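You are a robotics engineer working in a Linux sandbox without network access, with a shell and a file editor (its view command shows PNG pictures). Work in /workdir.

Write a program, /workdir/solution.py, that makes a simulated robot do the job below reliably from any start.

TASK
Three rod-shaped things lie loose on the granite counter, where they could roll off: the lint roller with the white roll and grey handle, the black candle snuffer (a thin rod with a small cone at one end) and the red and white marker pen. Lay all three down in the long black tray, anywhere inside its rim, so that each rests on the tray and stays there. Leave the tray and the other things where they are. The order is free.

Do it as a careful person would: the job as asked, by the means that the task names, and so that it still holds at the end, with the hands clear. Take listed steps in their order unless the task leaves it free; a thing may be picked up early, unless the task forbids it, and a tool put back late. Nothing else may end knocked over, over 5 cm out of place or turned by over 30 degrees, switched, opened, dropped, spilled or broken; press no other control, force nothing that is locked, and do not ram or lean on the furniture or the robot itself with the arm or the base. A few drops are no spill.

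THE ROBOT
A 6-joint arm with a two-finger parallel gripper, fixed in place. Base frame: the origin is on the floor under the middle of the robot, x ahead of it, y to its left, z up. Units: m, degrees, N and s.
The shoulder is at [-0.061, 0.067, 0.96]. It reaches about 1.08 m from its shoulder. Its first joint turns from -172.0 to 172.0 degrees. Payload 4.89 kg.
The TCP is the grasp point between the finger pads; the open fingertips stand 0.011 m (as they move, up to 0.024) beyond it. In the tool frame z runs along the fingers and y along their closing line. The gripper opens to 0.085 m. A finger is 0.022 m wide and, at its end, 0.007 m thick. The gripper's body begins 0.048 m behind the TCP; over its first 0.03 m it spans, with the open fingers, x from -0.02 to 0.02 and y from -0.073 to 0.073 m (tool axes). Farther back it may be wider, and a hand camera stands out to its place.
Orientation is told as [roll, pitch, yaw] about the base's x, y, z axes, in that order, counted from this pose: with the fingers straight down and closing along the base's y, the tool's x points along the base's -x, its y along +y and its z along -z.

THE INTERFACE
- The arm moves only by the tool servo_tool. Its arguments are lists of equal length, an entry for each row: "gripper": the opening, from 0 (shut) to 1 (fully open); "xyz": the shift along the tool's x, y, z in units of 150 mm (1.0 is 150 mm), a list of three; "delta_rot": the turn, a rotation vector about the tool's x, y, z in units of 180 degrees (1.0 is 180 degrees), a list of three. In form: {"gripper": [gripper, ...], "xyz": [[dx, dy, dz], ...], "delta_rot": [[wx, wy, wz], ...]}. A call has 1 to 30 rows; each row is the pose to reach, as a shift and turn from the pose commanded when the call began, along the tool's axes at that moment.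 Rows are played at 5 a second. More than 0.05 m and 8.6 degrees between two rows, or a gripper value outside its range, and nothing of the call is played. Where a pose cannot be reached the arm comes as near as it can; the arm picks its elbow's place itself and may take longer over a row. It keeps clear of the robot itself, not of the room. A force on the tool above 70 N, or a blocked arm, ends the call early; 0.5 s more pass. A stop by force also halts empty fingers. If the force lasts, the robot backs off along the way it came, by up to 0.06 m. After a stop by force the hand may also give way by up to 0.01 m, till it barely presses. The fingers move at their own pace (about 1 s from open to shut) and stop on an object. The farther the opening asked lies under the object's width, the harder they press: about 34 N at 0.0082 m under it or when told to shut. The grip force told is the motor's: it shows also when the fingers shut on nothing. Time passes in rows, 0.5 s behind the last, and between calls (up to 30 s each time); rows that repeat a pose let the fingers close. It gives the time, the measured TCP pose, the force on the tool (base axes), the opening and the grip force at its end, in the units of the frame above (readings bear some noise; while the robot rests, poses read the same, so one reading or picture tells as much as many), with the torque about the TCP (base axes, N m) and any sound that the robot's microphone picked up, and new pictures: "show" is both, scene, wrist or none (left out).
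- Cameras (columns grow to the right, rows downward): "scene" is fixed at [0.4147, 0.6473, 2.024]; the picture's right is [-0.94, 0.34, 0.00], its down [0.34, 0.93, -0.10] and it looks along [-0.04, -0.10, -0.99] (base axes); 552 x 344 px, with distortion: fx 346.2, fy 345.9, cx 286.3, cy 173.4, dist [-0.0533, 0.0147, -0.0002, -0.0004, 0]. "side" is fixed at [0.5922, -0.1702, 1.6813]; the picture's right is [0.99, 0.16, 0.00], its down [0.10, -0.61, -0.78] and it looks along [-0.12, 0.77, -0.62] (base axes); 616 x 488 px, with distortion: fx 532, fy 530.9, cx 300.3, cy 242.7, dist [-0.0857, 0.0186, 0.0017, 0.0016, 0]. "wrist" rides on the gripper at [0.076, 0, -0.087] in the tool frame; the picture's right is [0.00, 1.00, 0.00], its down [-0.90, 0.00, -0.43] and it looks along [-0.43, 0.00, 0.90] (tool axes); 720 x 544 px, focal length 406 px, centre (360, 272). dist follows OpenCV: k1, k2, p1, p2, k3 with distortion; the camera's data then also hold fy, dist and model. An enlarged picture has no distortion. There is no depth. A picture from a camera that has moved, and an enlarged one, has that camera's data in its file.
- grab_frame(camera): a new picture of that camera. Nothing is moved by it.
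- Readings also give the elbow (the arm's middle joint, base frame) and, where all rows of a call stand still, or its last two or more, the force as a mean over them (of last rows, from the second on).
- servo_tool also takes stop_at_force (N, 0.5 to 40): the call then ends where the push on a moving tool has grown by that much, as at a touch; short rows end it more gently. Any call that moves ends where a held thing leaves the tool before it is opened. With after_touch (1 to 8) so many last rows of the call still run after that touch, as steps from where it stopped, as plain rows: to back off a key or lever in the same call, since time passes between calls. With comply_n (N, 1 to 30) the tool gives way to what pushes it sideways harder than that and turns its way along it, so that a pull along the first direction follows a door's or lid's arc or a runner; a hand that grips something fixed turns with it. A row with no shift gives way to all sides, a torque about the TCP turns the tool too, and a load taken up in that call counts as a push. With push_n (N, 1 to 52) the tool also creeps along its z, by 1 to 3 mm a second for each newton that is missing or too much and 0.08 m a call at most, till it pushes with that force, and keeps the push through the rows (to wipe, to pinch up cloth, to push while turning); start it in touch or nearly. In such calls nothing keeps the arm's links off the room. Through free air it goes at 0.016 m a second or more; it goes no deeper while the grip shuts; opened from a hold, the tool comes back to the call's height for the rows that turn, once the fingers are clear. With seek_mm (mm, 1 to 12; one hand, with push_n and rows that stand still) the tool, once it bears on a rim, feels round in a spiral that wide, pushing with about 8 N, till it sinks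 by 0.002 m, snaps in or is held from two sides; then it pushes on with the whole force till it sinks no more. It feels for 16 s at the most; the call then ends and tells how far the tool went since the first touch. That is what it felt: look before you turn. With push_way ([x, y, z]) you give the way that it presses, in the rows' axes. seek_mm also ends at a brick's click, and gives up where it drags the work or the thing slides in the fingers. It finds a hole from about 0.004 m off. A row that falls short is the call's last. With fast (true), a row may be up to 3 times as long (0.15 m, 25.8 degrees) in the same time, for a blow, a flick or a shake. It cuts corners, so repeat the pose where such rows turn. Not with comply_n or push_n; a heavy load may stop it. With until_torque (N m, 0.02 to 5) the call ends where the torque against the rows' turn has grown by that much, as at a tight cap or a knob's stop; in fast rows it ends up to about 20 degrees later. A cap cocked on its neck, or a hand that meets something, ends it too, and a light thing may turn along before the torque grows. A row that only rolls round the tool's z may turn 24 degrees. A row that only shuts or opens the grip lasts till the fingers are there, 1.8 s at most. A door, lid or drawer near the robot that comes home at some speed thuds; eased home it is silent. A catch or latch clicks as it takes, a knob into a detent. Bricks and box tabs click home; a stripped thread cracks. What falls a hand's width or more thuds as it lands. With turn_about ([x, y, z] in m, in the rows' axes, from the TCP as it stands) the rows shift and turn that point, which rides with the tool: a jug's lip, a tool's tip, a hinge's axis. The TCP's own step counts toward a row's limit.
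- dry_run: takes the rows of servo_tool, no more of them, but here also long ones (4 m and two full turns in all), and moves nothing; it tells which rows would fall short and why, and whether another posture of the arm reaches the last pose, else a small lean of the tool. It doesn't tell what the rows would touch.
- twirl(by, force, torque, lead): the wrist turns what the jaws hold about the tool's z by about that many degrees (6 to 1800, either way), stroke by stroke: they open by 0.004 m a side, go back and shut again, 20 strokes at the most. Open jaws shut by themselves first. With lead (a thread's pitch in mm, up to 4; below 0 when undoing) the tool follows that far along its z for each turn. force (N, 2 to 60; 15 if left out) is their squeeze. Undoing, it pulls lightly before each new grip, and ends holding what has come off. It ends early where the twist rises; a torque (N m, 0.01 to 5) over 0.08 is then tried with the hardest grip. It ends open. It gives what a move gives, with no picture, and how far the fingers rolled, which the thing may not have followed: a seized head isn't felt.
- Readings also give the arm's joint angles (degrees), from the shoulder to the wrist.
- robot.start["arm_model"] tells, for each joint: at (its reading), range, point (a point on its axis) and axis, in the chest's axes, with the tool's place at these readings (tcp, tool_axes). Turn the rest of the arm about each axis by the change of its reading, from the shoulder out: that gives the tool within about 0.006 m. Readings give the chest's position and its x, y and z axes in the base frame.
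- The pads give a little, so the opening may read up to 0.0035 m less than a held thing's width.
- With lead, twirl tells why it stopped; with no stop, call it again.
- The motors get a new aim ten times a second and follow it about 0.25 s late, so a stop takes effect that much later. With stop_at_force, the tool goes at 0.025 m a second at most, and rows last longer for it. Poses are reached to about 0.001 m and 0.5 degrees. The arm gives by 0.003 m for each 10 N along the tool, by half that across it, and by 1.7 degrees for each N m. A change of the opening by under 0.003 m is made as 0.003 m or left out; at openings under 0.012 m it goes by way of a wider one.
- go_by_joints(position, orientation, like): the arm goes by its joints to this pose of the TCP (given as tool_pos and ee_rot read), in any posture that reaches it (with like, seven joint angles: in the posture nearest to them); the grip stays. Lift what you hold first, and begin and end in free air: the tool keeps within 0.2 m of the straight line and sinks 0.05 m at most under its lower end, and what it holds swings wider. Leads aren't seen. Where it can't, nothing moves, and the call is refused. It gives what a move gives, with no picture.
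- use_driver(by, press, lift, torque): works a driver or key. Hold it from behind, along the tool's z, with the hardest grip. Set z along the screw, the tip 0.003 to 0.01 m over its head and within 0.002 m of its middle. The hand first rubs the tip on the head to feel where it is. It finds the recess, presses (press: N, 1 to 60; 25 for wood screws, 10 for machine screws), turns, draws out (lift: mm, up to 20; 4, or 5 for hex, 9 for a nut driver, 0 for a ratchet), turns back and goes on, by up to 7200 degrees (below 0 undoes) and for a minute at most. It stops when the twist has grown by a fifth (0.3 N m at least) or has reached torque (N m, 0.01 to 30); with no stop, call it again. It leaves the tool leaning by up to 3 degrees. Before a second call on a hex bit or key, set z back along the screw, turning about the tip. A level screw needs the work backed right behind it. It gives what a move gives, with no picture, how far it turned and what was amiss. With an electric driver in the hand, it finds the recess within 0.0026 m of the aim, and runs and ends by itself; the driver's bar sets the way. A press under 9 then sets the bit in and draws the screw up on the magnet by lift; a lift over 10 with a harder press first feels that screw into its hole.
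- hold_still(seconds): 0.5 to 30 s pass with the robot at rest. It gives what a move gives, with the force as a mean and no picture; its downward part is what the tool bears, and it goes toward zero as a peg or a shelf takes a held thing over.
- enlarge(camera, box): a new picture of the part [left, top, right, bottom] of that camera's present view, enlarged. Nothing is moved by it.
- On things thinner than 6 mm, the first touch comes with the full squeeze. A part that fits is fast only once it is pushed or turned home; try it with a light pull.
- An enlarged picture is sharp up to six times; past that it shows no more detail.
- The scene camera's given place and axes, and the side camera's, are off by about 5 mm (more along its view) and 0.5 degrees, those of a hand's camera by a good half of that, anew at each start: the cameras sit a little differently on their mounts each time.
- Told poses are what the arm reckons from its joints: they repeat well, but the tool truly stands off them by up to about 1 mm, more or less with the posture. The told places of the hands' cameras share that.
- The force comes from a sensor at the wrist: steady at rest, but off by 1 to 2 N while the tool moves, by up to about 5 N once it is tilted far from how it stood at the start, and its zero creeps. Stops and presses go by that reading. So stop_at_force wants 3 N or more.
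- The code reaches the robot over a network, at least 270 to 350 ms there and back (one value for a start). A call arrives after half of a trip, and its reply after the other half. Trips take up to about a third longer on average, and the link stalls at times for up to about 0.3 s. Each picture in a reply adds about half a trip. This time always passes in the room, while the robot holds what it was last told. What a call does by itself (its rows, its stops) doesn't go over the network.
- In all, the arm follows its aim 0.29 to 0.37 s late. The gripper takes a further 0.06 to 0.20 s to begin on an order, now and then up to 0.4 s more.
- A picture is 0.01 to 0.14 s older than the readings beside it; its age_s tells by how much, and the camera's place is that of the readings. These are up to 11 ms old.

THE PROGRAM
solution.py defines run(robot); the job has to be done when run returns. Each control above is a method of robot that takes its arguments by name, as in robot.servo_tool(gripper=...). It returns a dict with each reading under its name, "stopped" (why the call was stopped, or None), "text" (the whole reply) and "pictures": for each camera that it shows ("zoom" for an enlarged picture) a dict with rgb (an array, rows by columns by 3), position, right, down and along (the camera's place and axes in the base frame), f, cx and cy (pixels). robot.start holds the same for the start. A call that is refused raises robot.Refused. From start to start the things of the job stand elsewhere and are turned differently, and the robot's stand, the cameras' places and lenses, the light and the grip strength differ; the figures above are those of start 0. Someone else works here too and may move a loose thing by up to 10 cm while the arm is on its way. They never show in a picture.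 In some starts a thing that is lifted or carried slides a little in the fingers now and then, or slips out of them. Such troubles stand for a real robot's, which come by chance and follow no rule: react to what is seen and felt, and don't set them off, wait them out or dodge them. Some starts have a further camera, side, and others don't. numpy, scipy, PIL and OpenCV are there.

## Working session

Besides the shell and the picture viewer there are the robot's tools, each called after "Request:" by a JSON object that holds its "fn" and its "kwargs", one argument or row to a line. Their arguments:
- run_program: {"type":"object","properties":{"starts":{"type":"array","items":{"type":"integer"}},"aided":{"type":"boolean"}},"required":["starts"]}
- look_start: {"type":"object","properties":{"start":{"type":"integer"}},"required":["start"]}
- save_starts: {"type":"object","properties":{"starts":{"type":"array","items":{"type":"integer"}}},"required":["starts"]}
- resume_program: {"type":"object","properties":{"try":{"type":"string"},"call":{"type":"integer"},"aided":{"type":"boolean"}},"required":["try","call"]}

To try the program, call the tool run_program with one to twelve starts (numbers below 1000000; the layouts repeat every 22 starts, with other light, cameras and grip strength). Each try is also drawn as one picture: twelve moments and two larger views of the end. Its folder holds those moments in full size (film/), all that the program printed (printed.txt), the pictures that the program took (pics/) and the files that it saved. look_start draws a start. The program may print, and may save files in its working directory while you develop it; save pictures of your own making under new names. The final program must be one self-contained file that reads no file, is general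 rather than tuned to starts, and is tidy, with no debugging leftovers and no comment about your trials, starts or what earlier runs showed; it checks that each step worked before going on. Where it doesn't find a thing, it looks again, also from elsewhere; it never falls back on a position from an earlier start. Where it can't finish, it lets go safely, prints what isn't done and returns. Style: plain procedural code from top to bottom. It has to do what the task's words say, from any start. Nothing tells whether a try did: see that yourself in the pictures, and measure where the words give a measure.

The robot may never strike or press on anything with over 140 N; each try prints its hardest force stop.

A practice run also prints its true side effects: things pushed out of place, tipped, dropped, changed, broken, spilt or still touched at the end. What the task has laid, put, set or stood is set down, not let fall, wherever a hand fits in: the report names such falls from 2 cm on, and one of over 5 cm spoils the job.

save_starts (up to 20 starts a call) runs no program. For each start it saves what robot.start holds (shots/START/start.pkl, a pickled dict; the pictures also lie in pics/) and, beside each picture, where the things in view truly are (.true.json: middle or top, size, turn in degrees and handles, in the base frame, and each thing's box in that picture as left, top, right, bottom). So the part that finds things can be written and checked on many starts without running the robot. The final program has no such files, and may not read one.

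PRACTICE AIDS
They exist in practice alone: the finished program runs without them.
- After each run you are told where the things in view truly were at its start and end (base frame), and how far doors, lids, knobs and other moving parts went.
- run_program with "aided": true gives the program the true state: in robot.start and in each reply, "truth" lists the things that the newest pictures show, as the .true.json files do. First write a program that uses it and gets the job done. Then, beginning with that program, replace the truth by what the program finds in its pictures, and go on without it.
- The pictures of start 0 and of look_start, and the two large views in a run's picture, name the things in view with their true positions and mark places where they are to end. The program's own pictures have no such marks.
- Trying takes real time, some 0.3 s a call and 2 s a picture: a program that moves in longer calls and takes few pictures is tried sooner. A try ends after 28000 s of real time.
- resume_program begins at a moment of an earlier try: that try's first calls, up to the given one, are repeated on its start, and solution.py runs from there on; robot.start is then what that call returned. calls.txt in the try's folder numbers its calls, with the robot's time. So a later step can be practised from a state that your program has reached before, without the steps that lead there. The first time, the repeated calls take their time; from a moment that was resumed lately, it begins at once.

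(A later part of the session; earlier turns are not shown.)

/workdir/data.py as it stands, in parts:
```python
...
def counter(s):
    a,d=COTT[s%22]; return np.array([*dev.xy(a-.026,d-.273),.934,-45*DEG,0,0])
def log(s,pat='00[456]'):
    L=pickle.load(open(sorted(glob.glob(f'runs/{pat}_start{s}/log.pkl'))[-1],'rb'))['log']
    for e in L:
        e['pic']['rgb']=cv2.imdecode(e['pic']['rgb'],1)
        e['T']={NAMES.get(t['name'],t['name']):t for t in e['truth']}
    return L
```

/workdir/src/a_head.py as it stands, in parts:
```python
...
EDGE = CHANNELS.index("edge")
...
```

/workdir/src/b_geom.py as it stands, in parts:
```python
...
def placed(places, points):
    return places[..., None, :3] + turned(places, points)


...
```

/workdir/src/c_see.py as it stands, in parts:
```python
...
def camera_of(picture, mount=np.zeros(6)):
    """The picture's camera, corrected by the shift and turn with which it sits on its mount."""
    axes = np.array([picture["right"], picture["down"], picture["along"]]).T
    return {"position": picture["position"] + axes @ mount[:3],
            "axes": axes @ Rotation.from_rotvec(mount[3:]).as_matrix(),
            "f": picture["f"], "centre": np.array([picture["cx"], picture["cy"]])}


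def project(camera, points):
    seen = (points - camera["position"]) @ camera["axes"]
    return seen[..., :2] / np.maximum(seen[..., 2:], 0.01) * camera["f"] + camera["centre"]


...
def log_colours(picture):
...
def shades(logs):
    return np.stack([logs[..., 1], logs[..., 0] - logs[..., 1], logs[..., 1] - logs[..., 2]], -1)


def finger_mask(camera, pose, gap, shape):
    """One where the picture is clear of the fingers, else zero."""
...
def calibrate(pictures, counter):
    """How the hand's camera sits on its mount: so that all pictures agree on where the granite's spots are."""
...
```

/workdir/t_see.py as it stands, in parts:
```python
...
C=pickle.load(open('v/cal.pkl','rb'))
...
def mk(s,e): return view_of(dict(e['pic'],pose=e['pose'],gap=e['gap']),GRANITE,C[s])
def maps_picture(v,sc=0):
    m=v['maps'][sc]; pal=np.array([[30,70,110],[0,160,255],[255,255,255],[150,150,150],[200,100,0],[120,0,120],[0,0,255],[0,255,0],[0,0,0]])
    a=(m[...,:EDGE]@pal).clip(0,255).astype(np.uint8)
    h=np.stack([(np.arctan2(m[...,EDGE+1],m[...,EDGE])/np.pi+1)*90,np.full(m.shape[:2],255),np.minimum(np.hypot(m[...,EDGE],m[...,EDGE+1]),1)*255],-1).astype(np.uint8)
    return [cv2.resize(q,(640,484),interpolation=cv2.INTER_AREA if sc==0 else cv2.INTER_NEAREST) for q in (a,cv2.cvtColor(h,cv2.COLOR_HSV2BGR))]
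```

```bash
cd /workdir && cat src/d_plan.py src/x_log.py src/y_truth.py; cat data.py t_see.py
```

```text
# ---------------------------------------------------------------- planning


def between(corners):
    """Poses at short steps along straight legs through the corners."""
    legs = []
    for start, goal in zip(corners, corners[1:]):
        steps = max(np.linalg.norm(goal[:3] - start[:3]) / 0.012, abs(goal[3:] - start[3:]).max() / (5 * DEG))
        legs.append(np.linspace(start, goal, int(steps) + 2))
    return np.vstack(legs)


def plan_route(world, start, goal, gap, without=(), load=None):
    """The poses to pass on the way to the goal, straight or by a detour; None if there is no way."""
    prisms = obstacles(world, without)
    wanted = min(0.008, robot_room(np.array([start, goal]), gap, prisms, load).min() - 0.001)
    if robot_room(between([start, goal]), gap, prisms, load).min() >= wanted:
        return [goal]
    rises = (0, 0.03, 0.07, 0.15) if load is None else (0, 0.03)
    shifts = np.array(list(itertools.product((0, -0.06, 0.06), (0, -0.04, 0.04, -0.1, -0.2), rises)))
    shifts = turned(world["counter"], shifts[np.argsort(np.linalg.norm(shifts, axis=1) + 3 * shifts[:, 2])])
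    routes = []
    for shift, way, turns in itertools.product(shifts, (0.5, 0.25, 0.75, 0.05, 0.95), ((0, 0), (1, 1), (0, 1))):
        vias = [start + np.array([way] * 3 + [turn] * 3) * (goal - start) + np.r_[shift, 0, 0, 0] for turn in turns]
        if load is None or local(world["counter"], vias[0][:3])[1] > 0.04:
            routes.append([start, *vias, goal])
    routes = np.array(routes).reshape(-1, 4, 6)
    for share, leg in itertools.product((0.5, 0.8, 0.2), (1, 0, 2)):
        if len(routes):
            poses = routes[:, leg] + share * (routes[:, leg + 1] - routes[:, leg])
            routes = routes[robot_room(poses, gap, prisms, load) >= wanted]
    for route in routes[:40]:
        if robot_room(between(route), gap, prisms, load).min() >= wanted:
            return list(route[1:])
    return None


def width_at(name, spot):
    return 2 * axis_at(name, spot)[2]


def release_gap(width):
    return max(width + 0.009, 0.014)


def facing_out(poses):
    """The same poses, with their yaws counted near the direction in which the arm reaches."""
    ahead = np.arctan2(poses[..., 1], poses[..., 0])
    poses[..., 3] = ahead + wrap(poses[..., 3] - ahead)
    return poses


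def grip_poses(name, place, grips):
    """The hand's poses that hold the rod at its place by the grips (n, 5) of one spot."""
    _, yaw, roll, pitch, setback = grips.T
    point, way, _ = axis_at(name, grips[0, 0])
    x, y, z = turned(place, way)
    square = np.arctan2(y, x) + np.arcsin(np.clip(z / np.hypot(x, y) * np.tan(roll) * np.cos(yaw), -1, 1))
    poses = np.c_[np.tile(placed(place, [point]), (len(grips), 1)), square + yaw, roll, pitch]
    return backed_off(facing_out(poses), setback[:, None])


def poses_for(slots, place, pose):
    """The hand's poses that bring a thing to the slots, if at this pose it holds it at this place."""
    turn = axes_of(slots) @ axes_of(place).T
    angles = Rotation.from_matrix(turn @ tool_axes(pose) @ FINGERS_DOWN).as_euler("ZXY")
    return facing_out(np.c_[slots[:, :3] + turn @ (pose[:3] - place[:3]), angles])


def load_of(name, place, pose):
    """The balls of the rod in the tool frame, when the hand at this pose holds it at this place."""
    balls = balls_of(name)
    balls[:, :3] = (placed(place, balls[:, :3]) - pose[:3]) @ tool_axes(pose)
    return balls


def list_grips(world, name, without=()):
    """Distinct ways to take the rod, the best first: dicts of cost, grip, opening, pose and load."""
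    place, others = world[name], obstacles(world, [name, *without])
    found = []
    for spot, spare in itertools.product(SPOTS[name], (0.018, 0.009)):
        width = width_at(name, spot)
        gap = max(width + spare, 0.014)
        grips = np.array(list(itertools.product([spot], (0, np.pi), ROLLS, PITCHES, [0])))
        poses = grip_poses(name, place, grips)
        lowest = poses[:, 2] - np.maximum(tip_drop(poses, gap), tip_drop(poses, width))
        setback = (ground_under(world, poses) + TIP_CLEARANCE - lowest) / -tool_axes(poses)[:, 2, 2]
        grips[:, 4] = np.maximum(setback, tip_depth(width) - 0.018)
        bite = np.maximum(tip_depth(width) - grips[:, 4], 1e-4)
        poses = grip_poses(name, place, grips)
        free = np.min([robot_room(backed_off(poses, back), gap, others) for back in (0, 0.02, 0.045)]
                      + [robot_room(backed_off(poses, HOVER), FULL_GAP, others),
                         robot_room(raised(poses, CARRY_HEIGHTS[0]), width, others),
                         room(on_hand(poses, hand_balls(gap)), prisms_of(name, place))], 0)
        cost = (tightness(free) + 25 * abs(spot - SPOTS[name][0]) + 60 * (0.018 - spare) + 0.006 / bite
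                + 3 * grips[:, 2] ** 2 + 2 * grips[:, 3] ** 2)
        found += [{"name": name, "cost": cost[i], "grip": grips[i], "width": width, "gap": gap, "pose": poses[i]}
                  for i in np.flatnonzero((free > LEAST_ROOM) & (bite > 0.0025))]
    distinct = []
    for way in sorted(found, key=lambda way: way["cost"]):
        if len(distinct) < 24 and all(abs(way["grip"] - other["grip"]).dot([0, 1, 1.2, 1, 0]) > 0.16 for other in distinct):
            distinct.append(dict(way, load=load_of(name, place, way["pose"])))
    return distinct


def list_slots(world, name, others):
    """Places for the rod in the tray, its balls and the fingertips' at each, and what each place costs."""
    balls = balls_of(name)
    reach = TRAY_INNER[0] - (abs(balls[:, 0]) + balls[:, 3]).max() - 0.016
    yaws = np.add.outer((0, 180), (-6, -3, 0, 3, 6)).ravel() * DEG
    slots = spread_over(raised(world["tray"], TRAY_FLOOR), np.linspace(-reach, reach, 5), np.linspace(-0.03, 0.03, 11),
                        yaws, nearest_rest(name, world[name]))
    point, _, radius = axis_at(name, SPOTS[name][0])
    beside = np.outer((-1, 1), Rotation.from_euler("x", -slots[0, 5]).apply([0, radius + 0.005, 0]))
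    balls = np.vstack([balls, np.c_[point + beside, (0.008, 0.008)]])
    balls = np.concatenate([placed(slots, balls[:, :3]), np.tile(balls[:, 3:], (len(slots), 1, 1))], -1)
    free = room(balls, others)
    cost = tightness(free)
    if name == "lint roller":  # best at the far end, where nothing has to be carried over it
        distance = np.linalg.norm(slots[:, :2] - world[name][:2], axis=1)
        cost += 10 * (distance.max() - distance)
    fit = free >= min(0.006, free.max() - 0.002)
    return slots[fit], balls[fit].astype(np.float32), cost[fit]


def list_layings(world, name, ways, others):
    """What it costs to lay the rod in each slot by each way of holding it, and the hand's pose for that."""
    slots, balls, slot_cost = list_slots(world, name, others)
    held, costs, poses = [], [], []
    for way in ways:
        lean = way["grip"][2] * np.cos(way["grip"][1])
        for spin in sorted({0, lean, 2 * lean}) if name in ROUND else [0]:
            pose = poses_for(slots, world[name] + [0, 0, 0, 0, 0, spin], way["pose"])
            free = np.minimum(robot_room(pose, release_gap(way["width"]), others, way["load"]),
                              robot_room(raised(pose, CARRY_HEIGHTS[1]), way["width"], others))
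            cost = way["cost"] + slot_cost + tightness(free) + 3 * pose[:, 4] ** 2 + 0.3 * abs(pose[:, 3] - way["pose"][3])
            clear = pose[:, 2] - tip_drop(pose, release_gap(way["width"])) > COUNTER_Z + TRAY_FLOOR
            held.append(way)
            costs.append(np.where(clear & (free > LEAST_ROOM), cost, NO_WAY))
            poses.append(pose)
    return {"slots": slots, "balls": balls, "ways": held, "costs": np.array(costs), "poses": np.array(poses)}


def cost_of_the_rest(layings):
    """For each slot of the first rod, the cost of the best way to lay the later rods beside it."""
    total = np.zeros([len(laying["slots"]) for laying in layings], np.float32)
    for i, later in enumerate(layings[1:], 1):
        total += later["costs"].min(0).reshape([-1 if k == i else 1 for k in range(len(layings))])
        xs, ys, _, radii = np.moveaxis(later["balls"], -1, 0)
        for j, earlier in enumerate(layings[:i]):
            apart = np.ones((total.shape[j], total.shape[i]), np.float32)
            for x, y, _, radius in earlier["balls"][:, :-2].transpose(1, 2, 0)[..., None, None]:
                apart = np.minimum(apart, (np.sqrt((x - xs) ** 2 + (y - ys) ** 2) - radius - radii).min(-1))
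            total += tightness(apart).reshape([total.shape[k] if k in (i, j) else 1 for k in range(len(layings))])
    return total.reshape(len(total), -1).min(1)


def plan_carry(world, way, goal):
    """The lowest clear route for the held rod to a pose right above the goal; None if there is none."""
    name, start, load, width = way["name"], way["pose"], way["load"], way["width"]
    others = obstacles(world, [name])
    underside = (on_hand(start[None], load)[0, :, 2] - load[:, 3]).min() - COUNTER_Z
    for height in CARRY_HEIGHTS:
        lifted, above = raised(start, max(height - underside, 0.015)), raised(goal, height - TRAY_FLOOR)
        lifts = robot_room(between([start, lifted]), width, others, load)
        sinks = robot_room(between([above, goal]), width, others, load)
        if lifts.min() < min(lifts[0], LEAST_ROOM) - 0.001 or sinks.min() < 0.001:
            return None
        route = min(lifts[-1], sinks[0]) > 0.005 and plan_route(world, lifted, above, width, [name], load)
        if route:
            return [lifted] + route
    return None


def plan_transfer(world, name, ways, later):
    """The best of the ways to hold the rod, with its slot, route and last pose; None if none will do."""
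    others = obstacles(world, [name, *later])
    layings = [list_layings(world, name, ways, others)] if ways else []
    for other in later:
        grips = list_grips(world, other, RODS)
        layings += [list_layings(world, other, grips, others)] if ways and grips else []
    if not layings:
        return None
    first = layings[0]
    costs = np.where(first["costs"] < NO_WAY, first["costs"] + cost_of_the_rest(layings), np.inf)
    plans = []
    for _ in range(25):
        row, slot = np.unravel_index(np.argmin(costs), costs.shape)
        if len(plans) == 4 or costs[row, slot] >= min([plan["cost"] for plan in plans], default=np.inf):
            break
        way, goal = first["ways"][row], first["poses"][row, slot]
        route = plan_carry(world, way, goal)
        if route:
            extra_height = max(pose[2] for pose in route) - goal[2] - CARRY_HEIGHTS[0]
            plans.append(dict(way, cost=costs[row, slot] + 40 * max(extra_height, 0), slot=first["slots"][slot],
                              route=route, goal=goal))
        costs[row, abs(first["poses"][row] - goal).dot([1, 1, 0, 0.1, 0, 0]) < 0.06] = np.inf
    return min(plans, key=lambda plan: plan["cost"], default=None)

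import pickle, time
np.set_printoptions(precision=4, suppress=True, linewidth=200)
NAMES = {"long black tray": "tray", "tall cookie tin": "cookie tin", "pottery penguin": "penguin"}
LOG, TAG, TRUTH = [], ["start"], {}
TRACE = open('trace.txt', 'w')


def say(*a):
    print(*a, file=TRACE, flush=True)


def traced(f, result=True):
    def g(job, *a, **k):
        TAG.append(f.__name__ + " " + str(k.get("wanted") or k.get("held") or "")); t = time.process_time()
        out = f(job, *a, **k)
        TAG.pop(); r = job["reading"]
        shown = out if not isinstance(out, dict) else {q: out[q] for q in ("name", "cost", "grip", "gap", "pose", "goal")}
        say(" " * len(TAG) + f"[{r['time_s']}] {f.__name__} {k} -> {shown} | gap {r['finger_gap']} F {r['contact_force']} z {r['tool_pos'][2]} cpu {time.process_time() - t:.1f}")
        return out
    return g


_take_picture, _play, _run = take_picture, play, run


def take_picture(job):
    r = job["robot"].grab_frame(camera="wrist")
    p = dict(r["pictures"]["wrist"], pose=hand_pose(job), gap=job["reading"]["finger_gap"])
    TRUTH.update({NAMES.get(t["name"], t["name"]): t for t in r.get("truth", [])})
    LOG.append(dict(tag=TAG[-1], pic=dict(p, rgb=cv2.imencode(".png", p["rgb"])[1]), truth=r.get("truth", []), pose=p["pose"], gap=p["gap"],
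                    world={k: np.array(v) for k, v in WORLD[0].items()}))
    return p


def play(job, poses, gaps, **options):
    out = _play(job, poses, gaps, **options)
    if not out:
        say("      stopped:", str(job["reading"]["stopped"])[:60], job["reading"]["contact_force"], "short by", (poses[-1] - hand_pose(job))[:3])
    return out


WORLD = [{}]
_find_counter = find_counter


def find_counter(job, world):
    WORLD[0] = world
    return _find_counter(job, world)


def run(robot):
    global survey, unchanged, next_plan, take, lay, set_down, put_back
    survey, unchanged, next_plan, take, lay, set_down, put_back = map(traced, (survey, unchanged, next_plan, take, lay, set_down, put_back))
    try:
        _run(robot)
    finally:
        pickle.dump(dict(log=LOG, world=WORLD[0]), open("log.pkl", "wb"))


def true_place(n):
    t = TRUTH[n]
    lvl = .934 if n not in RODS or t['centre'][2] < {'marker pen': .945, 'lint roller': .962, 'candle snuffer': .958}[n] else .938
    return np.array([*t['centre'][:2], lvl + (RESTS[n][0][0] if n in RESTS else 0), t['yaw'] * DEG, 0, 0])


def survey(job, world):
    pictures = [look_from(job, world, *spot) for spot in LOOKOUTS]
    if "mount" not in job:
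        job["mount"] = calibrate(pictures, world["counter"])
        say("mount", job["mount"] * 1000)
        views = [view_of(p, GRANITE, job["mount"]) for p in pictures]
        world["counter"], _ = climb("counter", spread_over(world["counter"], np.arange(-.05, .051, .01), np.arange(-.03, .031, .01), np.arange(-2, 3) * DEG),
                                    views, [1, 1, 0, 2.5, 0, 0], [(.008, 40), (.004, 12), (.002, 4), (.001, 2)])
    for n in ["tray", *STANDING, *RODS]:
        world[n] = true_place(n)
    if len(job["laid"]) == 3 and int(job["reading"]["time_s"] * 10) % 2:
        [look_from(job, world, *spot) for spot in FURTHER_LOOKOUTS]


def unchanged(job, world, wanted=None, held=None):
    take_picture(job)
    same = True
    for n in ["tray", *STANDING, *RODS]:
        if n != held and n in [NAMES.get(t["name"], t["name"]) for t in LOG[-1]["truth"]]:
            p = true_place(n)
            if np.linalg.norm(p[:2] - world[n][:2]) > .004:
                say("      moved", n, (p - world[n])[:4], TRUTH[n])
                same = False
                world[n] = p
    return same
import pickle,glob,cv2,numpy as np,dev
DEG=np.pi/180
COTT={0:(-.097,1.05),1:(.003,.95),2:(.003,.95),3:(-.047,1),4:(-.047,1.05),5:(-.097,.95),6:(.003,.95),7:(-.047,1),8:(-.047,.95),9:(.003,.95),10:(.003,1),11:(.003,1),12:(-.097,.95),13:(-.097,1),14:(.003,1),15:(.003,1.05),16:(-.047,1.05),17:(-.047,.95),18:(-.097,.95),19:(-.047,1.05),20:(-.047,1),21:(-.047,1)}
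NAMES = {"long black tray": "tray", "tall cookie tin": "cookie tin", "pottery penguin": "penguin"}
def counter(s):
    a,d=COTT[s%22]; return np.array([*dev.xy(a-.026,d-.273),.934,-45*DEG,0,0])
def log(s,pat='00[456]'):
    L=pickle.load(open(sorted(glob.glob(f'runs/{pat}_start{s}/log.pkl'))[-1],'rb'))['log']
    for e in L:
        e['pic']['rgb']=cv2.imdecode(e['pic']['rgb'],1)
        e['T']={NAMES.get(t['name'],t['name']):t for t in e['truth']}
    return L
exec(''.join(open(f'src/{f}.py').read() for f in ('a_head','b_geom','c_see')))
import data,pickle,time
np.set_printoptions(precision=3,suppress=True,linewidth=200)
C=pickle.load(open('v/cal.pkl','rb'))
def true_place(n,t):
    lvl=.934 if n not in RODS or t['centre'][2]<{'marker pen':.945,'lint roller':.962,'candle snuffer':.958}[n] else .938
    return np.array([*t['centre'][:2],lvl+(RESTS[n][0][0] if n in RESTS else 0),(45 if n in STANDING else t['yaw'])*DEG,0,0])
def mk(s,e): return view_of(dict(e['pic'],pose=e['pose'],gap=e['gap']),GRANITE,C[s])
def maps_picture(v,sc=0):
    m=v['maps'][sc]; pal=np.array([[30,70,110],[0,160,255],[255,255,255],[150,150,150],[200,100,0],[120,0,120],[0,0,255],[0,255,0],[0,0,0]])
    a=(m[...,:EDGE]@pal).clip(0,255).astype(np.uint8)
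    h=np.stack([(np.arctan2(m[...,EDGE+1],m[...,EDGE])/np.pi+1)*90,np.full(m.shape[:2],255),np.minimum(np.hypot(m[...,EDGE],m[...,EDGE+1]),1)*255],-1).astype(np.uint8)
    return [cv2.resize(q,(640,484),interpolation=cv2.INTER_AREA if sc==0 else cv2.INTER_NEAREST) for q in (a,cv2.cvtColor(h,cv2.COLOR_HSV2BGR))]
```

```bash
cd /workdir && cat w11.py q7.py q3.py q8.py mont.py; ls runs; ls runs/007_start22; cat runs/007_start25/trace.txt | cut -c1-220
```

```text
exec(open('t_see.py').read())
import sys
ST=[(.008,40),(.004,12),(.002,4),(.001,2)]
for s in map(int,sys.argv[1:]):
    L=data.log(s); c=data.counter(s); V=[mk(s,e) for e in L[:3]]; T={}
    for e in L[:3]: T.update(e['T'])
    t=time.time()
    c0=c+[.01,-.01,0,.02,0,0]
    p,sc=climb('counter',search('counter',spread_over(c0,np.arange(-.3,.3,.01),np.arange(-.04,.041,.01),np.arange(-4,5)*DEG),V),V,[1,1,0,2.5,0,0],ST)
    out=f'{s:2d} ctr {sc:.2f} {local(c,p[:3])[:2]*1000} {(p[3]-c[3])/DEG:.1f}'
    for n in ['tray',*STANDING,*RODS]:
        yaws=[np.pi/2] if n in STANDING else np.arange(0,180 if n=='tray' else 360,10)*DEG
        G=spread_over(c,np.arange(-.42,.55,.014),np.arange(0,.42,.014),yaws,RESTS.get(n,[(0,0,0)])[0])
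        p,sc=climb(n,search(n,G,V),V,[1,1,0,0 if n in STANDING else 6 if n=='tray' else 12,0,0],ST)
        tp=true_place(n,T[n]); e=local(tp,p[:3])[:2]*1000; dy=wrap(p[3]-tp[3])
        if n=='tray': dy=wrap(2*dy)/2
        out+=f' | {n[:4]} {sc:.2f} {e[0]:.1f} {e[1]:.1f} '+('' if n in STANDING else f'{dy/DEG:.1f}')
    print(out,f'{time.time()-t:.1f}s',flush=True)
exec(open('t_see.py').read())
import sys
ST=[(.008,40),(.004,12),(.002,4),(.001,2)]
def best(n,G,V): return climb(n,search(n,G,V),V,[1,1,0,0 if n in STANDING else 6 if n=='tray' else 12,0,0],ST)
for s in map(int,sys.argv[1:]):
    L=data.log(s); c=data.counter(s)
    for tag,E in (('first',L[:3]),('last',L[-3:])):
        V=[mk(s,e) for e in E]; T={}
        for e in (L[:3] if tag=='first' else L): T.update(e['T'])
        out=f'{s:2d} {tag:5s}'
        for n in ['tray',*STANDING,*RODS]:
            tp=true_place(n,T[n])
            yaws=[0] if n in STANDING else np.arange(0,180 if n=='tray' else 360,10)*DEG
            G=spread_over(c,np.arange(-.42,.55,.014),np.arange(0,.42,.014),yaws,RESTS.get(n,[(0,0,0)])[0])
            if n in RODS: G[:,2]+=.004*(abs(local(true_place('tray',T['tray']),G[:,:3])[:,:2])<TRAY_OUTER).all(1)
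            p,sc=best(n,G,V)
            far=np.linalg.norm(G[:,:2]-tp[:2],axis=1)>(.12 if n!='tray' else .2)
            q,sf=best(n,G[far],V)
            e=local(tp,p[:3])[:2]*1000
            out+=f' | {n[:4]} {sc:.2f}/{sf:.2f} {e[0]:5.1f} {e[1]:5.1f}'
        print(out,flush=True)
exec(open('t_see.py').read())
import sys
def overlay(e,v,items,zoom=1.33):
    im=(255*(e['pic']['rgb'][...,::-1]/255)**.6).astype(np.uint8).copy()
    im=cv2.resize(im,None,fx=zoom,fy=zoom,interpolation=cv2.INTER_CUBIC)
    for name,place in items:
        pr=probes_of(name,.004); P=placed(place,pr[:,:3]); D=turned(place,pr[:,3:6])
        sd=unit(np.cross(D,P-v['position'])); P=P+pr[:,6:7]*(np.sin(pr[:,7:8])*sd+np.cos(pr[:,7:8])*np.cross(D,sd))
        for u,ch in zip((project(v,P)+.5)*zoom-.5,pr[:,9]):
            if abs(u).max()<3000: cv2.circle(im,tuple(np.round(u).astype(int).tolist()),1,(255,255,0) if ch==EDGE else (255,0,255),-1)
    return im
if __name__=='__main__':
  ims=[]
  for a in sys.argv[1:]:
    s,k=map(int,a.split(':')); L=data.log(s); e=L[k]; v=camera_of(e['pic'],C[s]); T={}
    for q in L[:k+1]: T.update(q['T'])
    ims.append(overlay(e,v,[('counter',data.counter(s))]+[(n,true_place(n,T[n])) for n in ['tray',*STANDING,*RODS] if n in T]))
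  cv2.imwrite('v/a.png',np.vstack([np.hstack(ims[i:i+2]) for i in range(0,len(ims),2)]))
exec(open('t_see.py').read())
import sys
rows=[]
for a in sys.argv[1:]:
    s,k=map(int,a.split(':')); e=data.log(s)[k]; v=mk(s,e)
    im=cv2.resize((255*(e['pic']['rgb'][...,::-1]/255)**.6).astype(np.uint8),(640,484),interpolation=cv2.INTER_AREA)
    rows.append(np.hstack([im,*maps_picture(v)]))
cv2.imwrite('v/a.png',np.vstack(rows))
import sys,pickle,cv2,numpy as np
L=pickle.load(open(sys.argv[1]+'/log.pkl','rb'))['log']
sel=[int(a) for a in sys.argv[2:]] or range(len(L))
ims=[]
n=6 if len(sel)>12 else 4 if len(sel)>4 else 2
w=min(720,1920//n); h=w*544//720
for i in sel:
    im=cv2.resize(cv2.imdecode(L[i]['pic']['rgb'],1)[...,::-1],(w,h),interpolation=cv2.INTER_AREA).copy()
    cv2.putText(im,f"{i} {L[i]['tag']}",(3,14),0,.5,(0,255,255),1); ims.append(im)
while len(ims)%n: ims.append(ims[0]*0)
cv2.imwrite('/workdir/v/a.png',np.vstack([np.hstack(ims[i:i+n]) for i in range(0,len(ims),n)]))
003_start1
004_start0
004_start1
005_start2
005_start3
005_start4
005_start5
005_start6
005_start7
005_start8
005_start9
006_start10
006_start11
006_start12
006_start13
006_start14
006_start15
006_start16
006_start17
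006_start18
006_start19
006_start20
006_start21
007_start22
007_start23
007_start24
007_start25
007_start26
007_start27
007_start28
007_start29
007_start30
007_start31
007_start32
007_start33
calls.txt
film
film.png
log.pkl
pics
printed.txt
solution.pycat: runs/007_start25/trace.txt: No such file or directory
```

```bash
cd /workdir && cat runs/007_start25/printed.txt | cut -c1-200 | head -70; python mont.py runs/007_start22
```

```text
mount [-1.8977 -1.0186 -1.9864 -1.3088  2.8208 -3.5432]
 [20.9] survey {} -> None | gap 0.0851 F [0.1, 0.2, -0.1] z 1.1942 cpu 1.8
 [20.9] next_plan {} -> {'name': 'marker pen', 'cost': np.float64(9.739975160674302), 'grip': array([ 0.    ,  3.1416,  0.    , -0.3491,  0.0204]), 'gap': np.float64(0.035), 'pose': array([ 0.5513,  0
  [28.6] unchanged {'wanted': 'marker pen'} -> True | gap 0.0851 F [0.5, -0.3, 0.4] z 1.0471 cpu 0.0
      moved marker pen [0.029 0.086 0.    0.   ] {'name': 'marker pen', 'centre': [0.583, 0.77, 0.943], 'size': [0.135, 0.02, 0.018], 'yaw': -113.0, 'tilt': 0, 'foot_top_z': [0.934, 0.952]}
  [36.4] unchanged {'wanted': 'marker pen'} -> False | gap 0.0353 F [0.1, -0.3, 0.7] z 0.9621 cpu 0.0
 [42.9] take {} -> False | gap 0.0851 F [0.2, -0.3, 0.2] z 1.0469 cpu 0.1
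 [61.9] survey {} -> None | gap 0.0851 F [0.0, 0.0, 0.0] z 1.1942 cpu 0.2
 [61.9] next_plan {} -> {'name': 'marker pen', 'cost': np.float64(9.598608706327504), 'grip': array([ 0.018 ,  3.1416,  0.    , -0.3491,  0.0204]), 'gap': np.float64(0.035), 'pose': array([ 0.5732,  0
  [68.3] unchanged {'wanted': 'marker pen'} -> True | gap 0.0851 F [0.4, -0.4, -0.3] z 1.0461 cpu 0.0
  [75.9] unchanged {'wanted': 'marker pen'} -> True | gap 0.0347 F [0.7, -0.8, 0.7] z 0.9626 cpu 0.0
  [78.1] unchanged {'wanted': 'marker pen'} -> True | gap 0.0199 F [0.4, -0.4, 0.8] z 0.9627 cpu 0.0
 [78.1] take {} -> True | gap 0.0199 F [0.4, -0.4, 0.8] z 0.9627 cpu 0.1
      stopped: stopped in row 5: the held thing left the tool; the commanded pose is now the measured one [0.7, -0.1, -0.2] short by [0.0007 0.0001 0.0003]
 [87.2] lay {} -> False | gap 0.0847 F [0.4, -0.7, 0.5] z 1.0869 cpu 0.0
 [106.3] survey {} -> None | gap 0.0847 F [0.4, 0.7, -0.3] z 1.1936 cpu 0.2
 [106.3] next_plan {} -> {'name': 'marker pen', 'cost': np.float64(9.914914336721536), 'grip': array([ 0.018 ,  3.1416,  0.    , -0.3491,  0.0204]), 'gap': np.float64(0.035), 'pose': array([ 0.5684,  
  [112.8] unchanged {'wanted': 'marker pen'} -> True | gap 0.0847 F [0.9, -0.7, -0.3] z 1.0452 cpu 0.0
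  [120.3] unchanged {'wanted': 'marker pen'} -> True | gap 0.0353 F [0.5, -0.1, 0.5] z 0.9626 cpu 0.0
  [122.6] unchanged {'wanted': 'marker pen'} -> True | gap 0.0189 F [0.6, 0.1, 0.4] z 0.9625 cpu 0.0
 [122.6] take {} -> True | gap 0.0189 F [0.6, 0.1, 0.4] z 0.9625 cpu 0.1
      stopped: stopped in row 8: the held thing left the tool; the commanded pose is now the measured one [-0.3, 0.3, -0.1] short by [ 0.0247 -0.0178 -0.0001]
 [134.3] lay {} -> False | gap 0.0847 F [0.1, 0.7, -0.4] z 1.0868 cpu 0.0
 [153.3] survey {} -> None | gap 0.0847 F [0.2, 0.3, 0.0] z 1.1938 cpu 0.2
 [153.3] next_plan {} -> {'name': 'marker pen', 'cost': np.float64(12.813051050548228), 'grip': array([ 0.    ,  3.1416,  0.    , -0.3491,  0.0204]), 'gap': np.float64(0.026000000000000002), 'pose': a
  [159.5] unchanged {'wanted': 'marker pen'} -> True | gap 0.0847 F [-0.1, 0.0, 0.1] z 1.0483 cpu 0.0
  [167.5] unchanged {'wanted': 'marker pen'} -> True | gap 0.0259 F [0.0, -0.5, 0.2] z 0.9629 cpu 0.0
  [169.7] unchanged {'wanted': 'marker pen'} -> True | gap 0.0168 F [-0.1, -0.2, 0.6] z 0.9629 cpu 0.0
 [169.7] take {} -> True | gap 0.0168 F [-0.1, -0.2, 0.6] z 0.9629 cpu 0.1
  [174.3] unchanged {'held': 'marker pen'} -> True | gap 0.0168 F [0.0, 0.9, -0.4] z 1.0016 cpu 0.0
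      stopped: stopped in row 12: the force on the tool changed by as much as was asked; the commanded pose now lies on the row's line, as far along as the tool got [-0.1, 0.4, 0.9] short by [-0.0002 
  [180.8] set_down {} -> True | gap 0.0168 F [-0.1, 0.4, 0.9] z 0.9664 cpu 0.0
  [187.4] unchanged {} -> True | gap 0.0851 F [0.2, 0.1, -0.8] z 1.0512 cpu 0.0
 [187.4] lay {} -> True | gap 0.0851 F [0.2, 0.1, -0.8] z 1.0512 cpu 0.1
 [187.4] next_plan {} -> {'name': 'lint roller', 'cost': np.float64(6.587741059970078), 'grip': array([ 0.03  ,  3.1416,  0.2443, -0.3491,  0.0069]), 'gap': np.float64(0.06899999999999999), 'pose': ar
  [191.0] unchanged {'wanted': 'lint roller'} -> True | gap 0.0851 F [1.1, -1.1, 0.3] z 1.0474 cpu 0.0
  [198.2] unchanged {'wanted': 'lint roller'} -> True | gap 0.0693 F [1.0, -0.7, 0.9] z 0.9656 cpu 0.0
  [201.1] unchanged {'wanted': 'lint roller'} -> True | gap 0.0514 F [1.2, -0.3, -0.1] z 0.9659 cpu 0.0
 [201.1] take {} -> True | gap 0.0514 F [1.2, -0.3, -0.1] z 0.9659 cpu 0.1
      stopped: stopped in row 7: the held thing left the tool; the commanded pose is now the measured one [1.3, -0.1, 2.4] short by [ 0.0324 -0.147  -0.001 ]
 [212.6] lay {} -> False | gap 0.0851 F [1.1, 0.1, -0.1] z 1.0907 cpu 0.0
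 [231.3] survey {} -> None | gap 0.0851 F [0.0, -0.1, 0.4] z 1.1935 cpu 0.2
 [231.3] next_plan {} -> {'name': 'lint roller', 'cost': np.float64(6.171263134857724), 'grip': array([ 0.03  ,  3.1416,  0.2443, -0.1745,  0.0056]), 'gap': np.float64(0.06899999999999999), 'pose': ar
  [236.3] unchanged {'wanted': 'lint roller'} -> True | gap 0.0851 F [1.1, -0.7, 0.9] z 1.0527 cpu 0.0
  [243.5] unchanged {'wanted': 'lint roller'} -> True | gap 0.0693 F [0.8, -0.3, 1.0] z 0.9651 cpu 0.0
  [246.4] unchanged {'wanted': 'lint roller'} -> True | gap 0.0514 F [0.5, -0.2, 1.0] z 0.9653 cpu 0.0
 [246.4] take {} -> True | gap 0.0514 F [0.5, -0.2, 1.0] z 0.9653 cpu 0.1
  [252.0] unchanged {'held': 'lint roller'} -> True | gap 0.0514 F [-0.8, 1.1, -2.0] z 1.0056 cpu 0.0
      stopped: stopped in row 12: the force on the tool changed by as much as was asked; the commanded pose now lies on the row's line, as far along as the tool got [-0.9, 0.5, 0.3] short by [-0.     
  [258.5] set_down {} -> True | gap 0.0514 F [-0.9, 0.5, 0.3] z 0.9694 cpu 0.0
  [264.5] unchanged {} -> True | gap 0.0851 F [-0.3, 0.8, -1.2] z 1.0558 cpu 0.0
 [264.5] lay {} -> True | gap 0.0851 F [-0.3, 0.8, -1.2] z 1.0558 cpu 0.1
 [264.5] next_plan {} -> {'name': 'candle snuffer', 'cost': np.float64(5.0197733254805765), 'grip': array([ 0.015 ,  0.    ,  0.    , -0.3491,  0.006 ]), 'gap': np.float64(0.0226), 'pose': array([ 0.3
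  [269.6] unchanged {'wanted': 'candle snuffer'} -> True | gap 0.0851 F [1.7, -1.1, 1.0] z 1.0542 cpu 0.0
  [277.4] unchanged {'wanted': 'candle snuffer'} -> True | gap 0.0224 F [2.0, -0.5, 1.7] z 0.9713 cpu 0.0
  [279.8] unchanged {'wanted': 'candle snuffer'} -> True | gap 0.0046 F [1.7, -0.7, 1.5] z 0.9714 cpu 0.0
 [279.8] take {} -> True | gap 0.0046 F [1.7, -0.7, 1.5] z 0.9714 cpu 0.1
  [289.1] unchanged {'held': 'candle snuffer'} -> True | gap 0.0046 F [0.1, -0.1, -0.7] z 1.0105 cpu 0.0
      stopped: stopped in row 12: the force on the tool changed by as much as was asked; the commanded pose now lies on the row's line, as far along as the tool got [0.7, 0.0, -0.3] short by [ 0.     
  [295.6] set_down {} -> True | gap 0.0046 F [0.7, 0.0, -0.3] z 0.9753 cpu 0.0
  [302.2] unchanged {} -> True | gap 0.0851 F [0.3, 0.1, -1.1] z 1.0596 cpu 0.0
 [302.2] lay {} -> True | gap 0.0851 F [0.3, 0.1, -1.1] z 1.0596 cpu 0.1
 [302.2] next_plan {} -> None | gap 0.0851 F [0.3, 0.1, -1.1] z 1.0596 cpu 0.0
 [336.1] survey {} -> None | gap 0.0851 F [0.4, -0.2, 0.1] z 1.2042 cpu 0.3
 [336.1] next_plan {} -> None | gap 0.0851 F [0.4, -0.2, 0.1] z 1.2042 cpu 0.0
The marker pen lies in the tray.
The lint roller lies in the tray.
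The candle snuffer lies in the tray.
```

View /workdir/v/a.png

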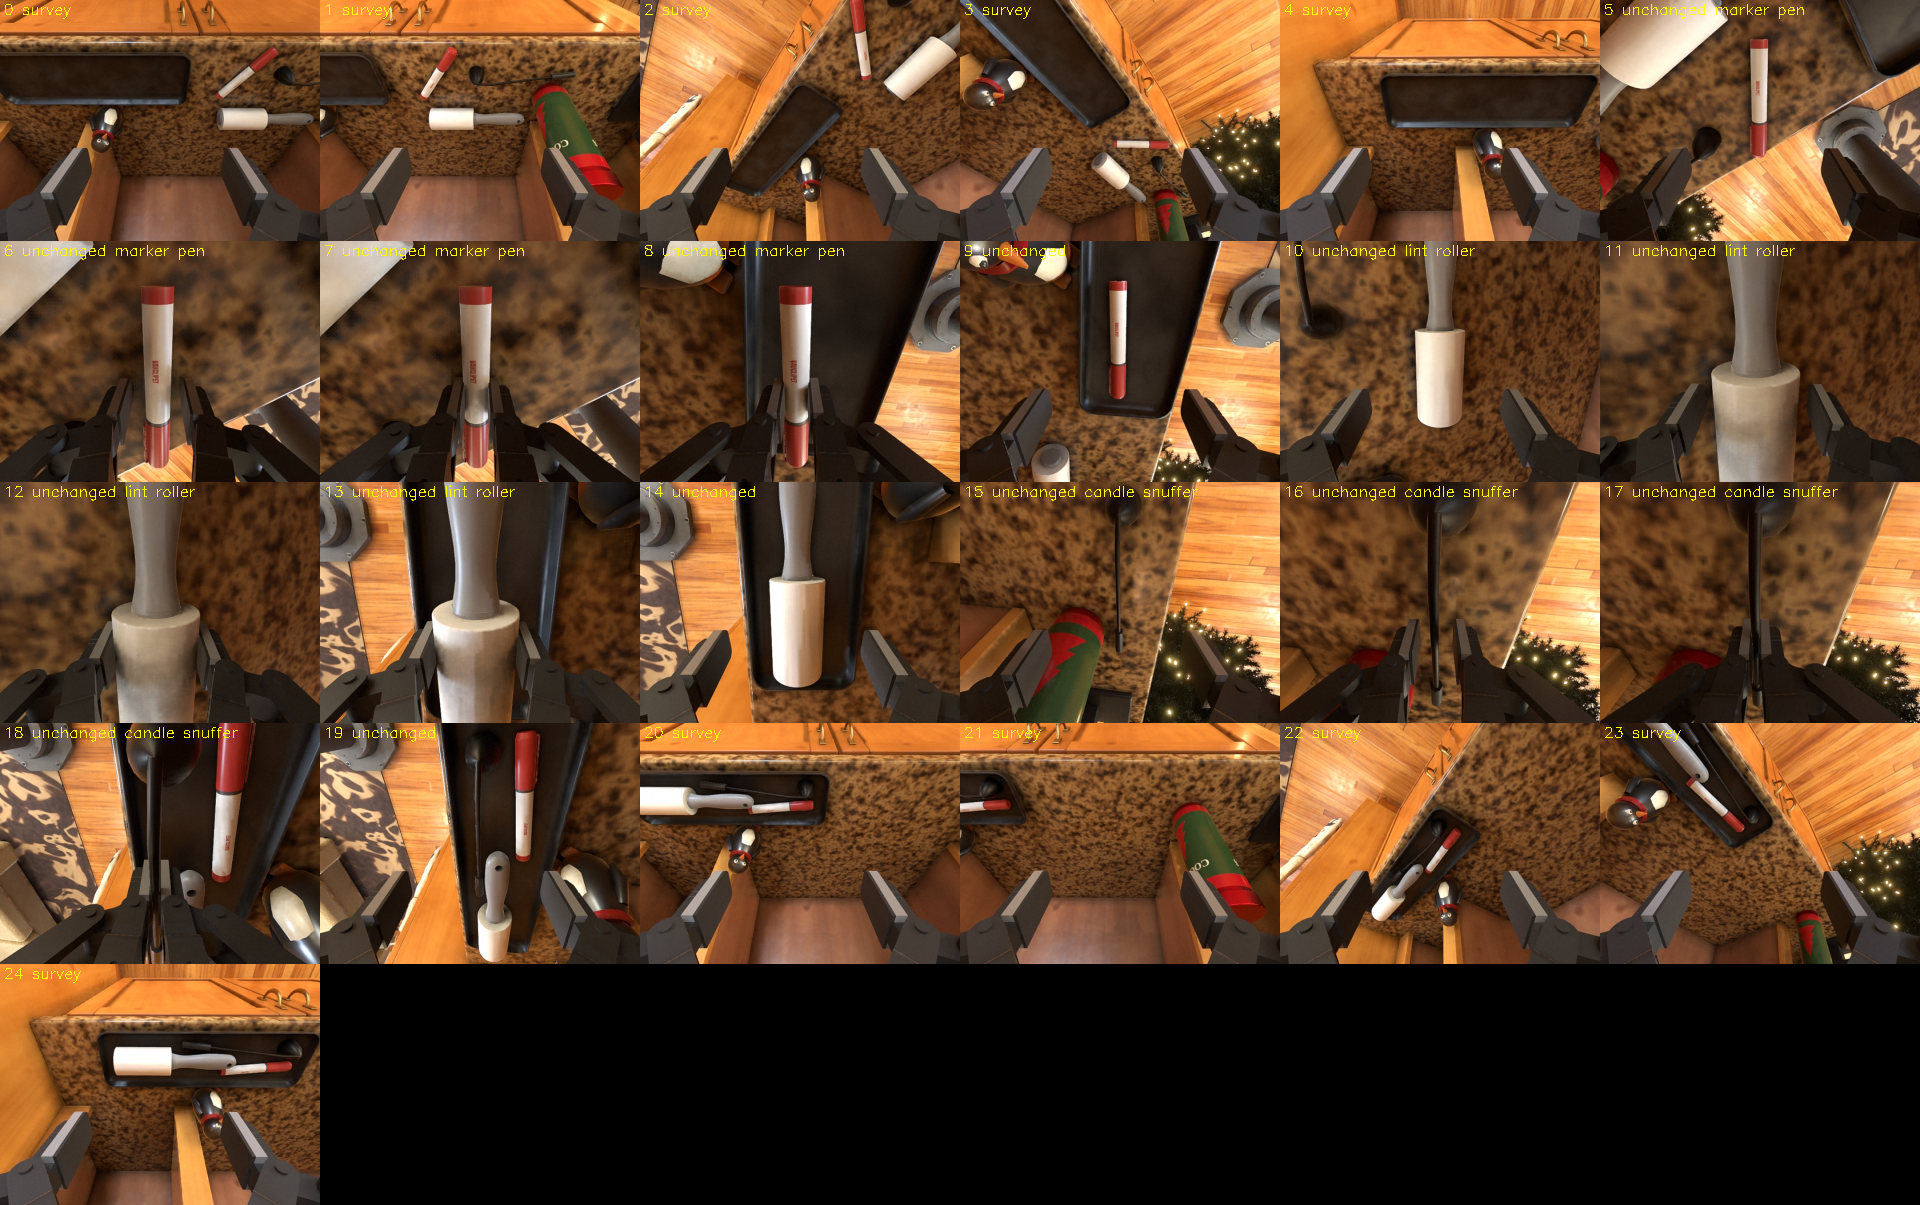

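```bash
cd /workdir && export OMP_NUM_THREADS=1 OPENBLAS_NUM_THREADS=1 && sed -i "s/def log(s,pat='00\[456\]')/def log(s,pat='00[4567]')/" data.py && cat > w12.py <<'EOF'
exec(open('t_see.py').read())
for s in range(22,34):
    L=data.log(s); c=data.counter(s); t=time.time()
    C[s]=calibrate([e['pic'] for e in L[:5]],c)
    # granite colours per picture
    out=[]
    for e in L:
        cam=camera_of(e['pic'],C[s]); sh=shades(log_colours(e['pic']))
        x,y=np.meshgrid(np.arange(-.4,.55,.004),np.arange(.01,.2,.004)); P=placed(c,np.c_[x.ravel(),y.ravel(),0*x.ravel()])
        u=project(cam,P); ok=(u>0).all(1)&(u<[719,543]).all(1); u=u[ok].astype(int)
        m=finger_mask(cam,e['pose'],e['gap'],sh.shape[:2]); u=u[m[u[:,1],u[:,0]]>0]
        out.append(np.median(sh[u[:,1],u[:,0]],0))
    out=np.array(out)
    print(s,C[s]*1000,f'{time.time()-t:.1f}s', np.median(out,0)); print('   ',' '.join(f'{a:.1f}' for a in out[:,0]))
pickle.dump(C,open('v/cal.pkl','wb'))
EOF
python w12.py
```

```text
22 [ 2.179  1.83   5.106 -2.468  0.241 -0.681] 0.6s [4.163 0.366 0.41 ]
    4.0 4.3 4.0 4.1 3.9 4.4 4.3 4.3 3.8 4.1 4.4 4.6 4.6 4.1 4.0 4.3 4.3 4.2 3.6 3.8 4.2 4.3 4.2 4.2 4.1
23 [ 0.67   1.462  0.613 -2.898  2.661 -2.175] 0.5s [4.09  0.426 0.504]
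    3.9 4.2 3.9 4.0 3.8 4.2 4.1 4.2 3.7 3.7 4.2 4.3 4.2 4.2 4.1 4.1 4.2 4.0 3.8 4.0 4.1 4.3 4.1 4.0 3.9
24 [ 0.195  3.152 -7.157  6.776 -1.517  3.361] 0.5s [4.008 0.337 0.44 ]
    3.8 4.1 4.0 4.0 3.8 4.0 4.0 4.0 3.6 3.7 4.2 4.2 4.3 3.9 3.6 4.1 3.9 4.0 3.6 3.6 4.1 4.1 4.1 4.2 3.9
25 [-1.922 -0.987 -2.056 -1.216  2.831 -3.463] 0.8s [4.073 0.448 0.573]
    4.0 4.1 4.3 4.1 4.0 4.0 4.0 4.1 4.1 4.2 4.0 4.2 4.1 3.9 4.0 4.1 4.0 4.2 4.1 4.0 4.1 4.0 4.0 4.2 4.0 4.2 4.1 4.1 3.8 3.8 3.9 3.5 3.8 4.0 4.2 4.2 4.2 4.0 4.3 4.0 4.1 4.1 4.3 4.3 4.4 4.2 4.1 4.1 4.1 3.6 3.8 4.2 4.2 4.1 4.2 4.3 4.3 4.1 4.1 4.1
26 [ 0.625  0.944 -3.644 -6.363  1.633  2.869] 0.6s [4.113 0.394 0.501]
    3.9 4.3 3.9 4.1 3.9 4.1 4.2 4.3 3.7 3.7 4.3 4.7 4.6 4.1 3.9 4.2 4.1 3.9 3.8 3.8 4.1 4.3 4.2 4.1 4.0
27 [-1.021 -0.363 -0.844 -3.204  0.778 -3.956] 0.6s [4.203 0.409 0.502]
    3.9 4.3 4.0 4.1 3.9 4.2 4.4 4.3 3.8 4.1 4.3 4.4 4.4 4.4 4.0 4.3 4.2 4.3 3.9 3.9 4.3 4.4 4.2 4.2 4.1 3.9 4.2 4.4 4.5
28 [ 1.377  1.765 -0.496  2.718 -0.597  4.312] 0.7s [4.003 0.4   0.498]
    3.8 4.1 3.8 4.0 3.7 4.1 3.9 3.9 3.6 4.0 4.1 4.4 4.2 4.2 3.9 4.1 4.1 4.1 3.6 3.9 4.0 4.1 4.1 4.0 4.0 3.8 3.9 4.2 4.2
29 [-0.771  1.396  3.4    4.565  3.966  1.739] 0.6s [4.044 0.386 0.472]
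    3.8 4.1 3.8 3.9 3.7 4.1 4.0 4.0 3.9 3.8 4.1 4.2 4.3 4.2 4.0 4.2 4.0 4.0 3.6 3.6 4.1 4.3 4.1 4.1 3.9 3.8 4.1 4.3 4.2
30 [-1.592 -0.14   0.19   3.007  5.358 -0.42 ] 0.5s [4.065 0.419 0.505]
    3.8 4.2 4.0 4.1 3.8 4.0 4.1 4.2 3.7 3.7 4.2 4.3 4.3 4.1 4.0 4.1 4.1 4.0 3.9 4.0 4.1 4.2 4.1 4.2 4.1
31 [ 1.259  2.28  -0.413 -1.171  0.404  3.074] 0.6s [3.923 0.433 0.505]
    3.7 3.9 3.8 3.9 3.6 3.8 4.0 4.0 3.8 4.0 3.8 3.7 3.6 3.7 3.7 3.8 3.7 3.5 4.0 4.1 4.1 4.0 3.8 4.1 4.0 4.0 3.9 4.0 3.9 3.9 3.8 4.0 4.0 4.0 3.4 3.5 4.0 4.1 4.1 3.9 3.7 3.7 4.0 4.1 4.1
32 [ 3.561  1.619  0.726 -1.243  0.001  0.468] 0.5s [4.102 0.401 0.467]
    3.8 4.2 4.0 4.1 3.9 3.8 4.1 4.1 3.9 3.7 4.2 4.3 4.2 4.1 4.0 4.2 4.1 4.2 3.6 3.9 4.2 4.3 4.1 4.2 4.0 3.9 4.2 4.3 4.2
33 [-1.395 -1.804  3.957 -5.374 -5.223 -1.071] 0.6s [4.041 0.373 0.532]
    3.8 4.2 3.9 4.1 3.7 4.0 4.1 4.0 3.4 3.4 4.0 4.3 4.2 4.0 4.3 4.0 4.0 3.8 4.0 4.2 4.2 4.6 3.7 4.1 4.1 4.2 3.7 3.5 4.1 4.3 4.1 4.1 4.0
```

```bash
cd /workdir && export OMP_NUM_THREADS=1 OPENBLAS_NUM_THREADS=1 && cat > q8.py <<'EOF'
exec(open('t_see.py').read())
import sys
rows=[]
for a in sys.argv[1:]:
    s,k=map(int,a.split(':')); e=data.log(s)[k]; v=mk(s,e)
    im=cv2.resize((255*(e['pic']['rgb'][...,::-1]/255)**.6).astype(np.uint8),(640,484),interpolation=cv2.INTER_AREA)
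    d=cv2.resize(cv2.cvtColor((v['maps'][0][...,EDGE-1].clip(0,1)*255).astype(np.uint8),cv2.COLOR_GRAY2BGR),(640,484))
    rows.append(np.hstack([im,d,maps_picture(v)[1]]))
cv2.imwrite('v/a.png',np.vstack(rows))
EOF
python q8.py 22:24 22:19 22:1
```

```text
(no output)
```

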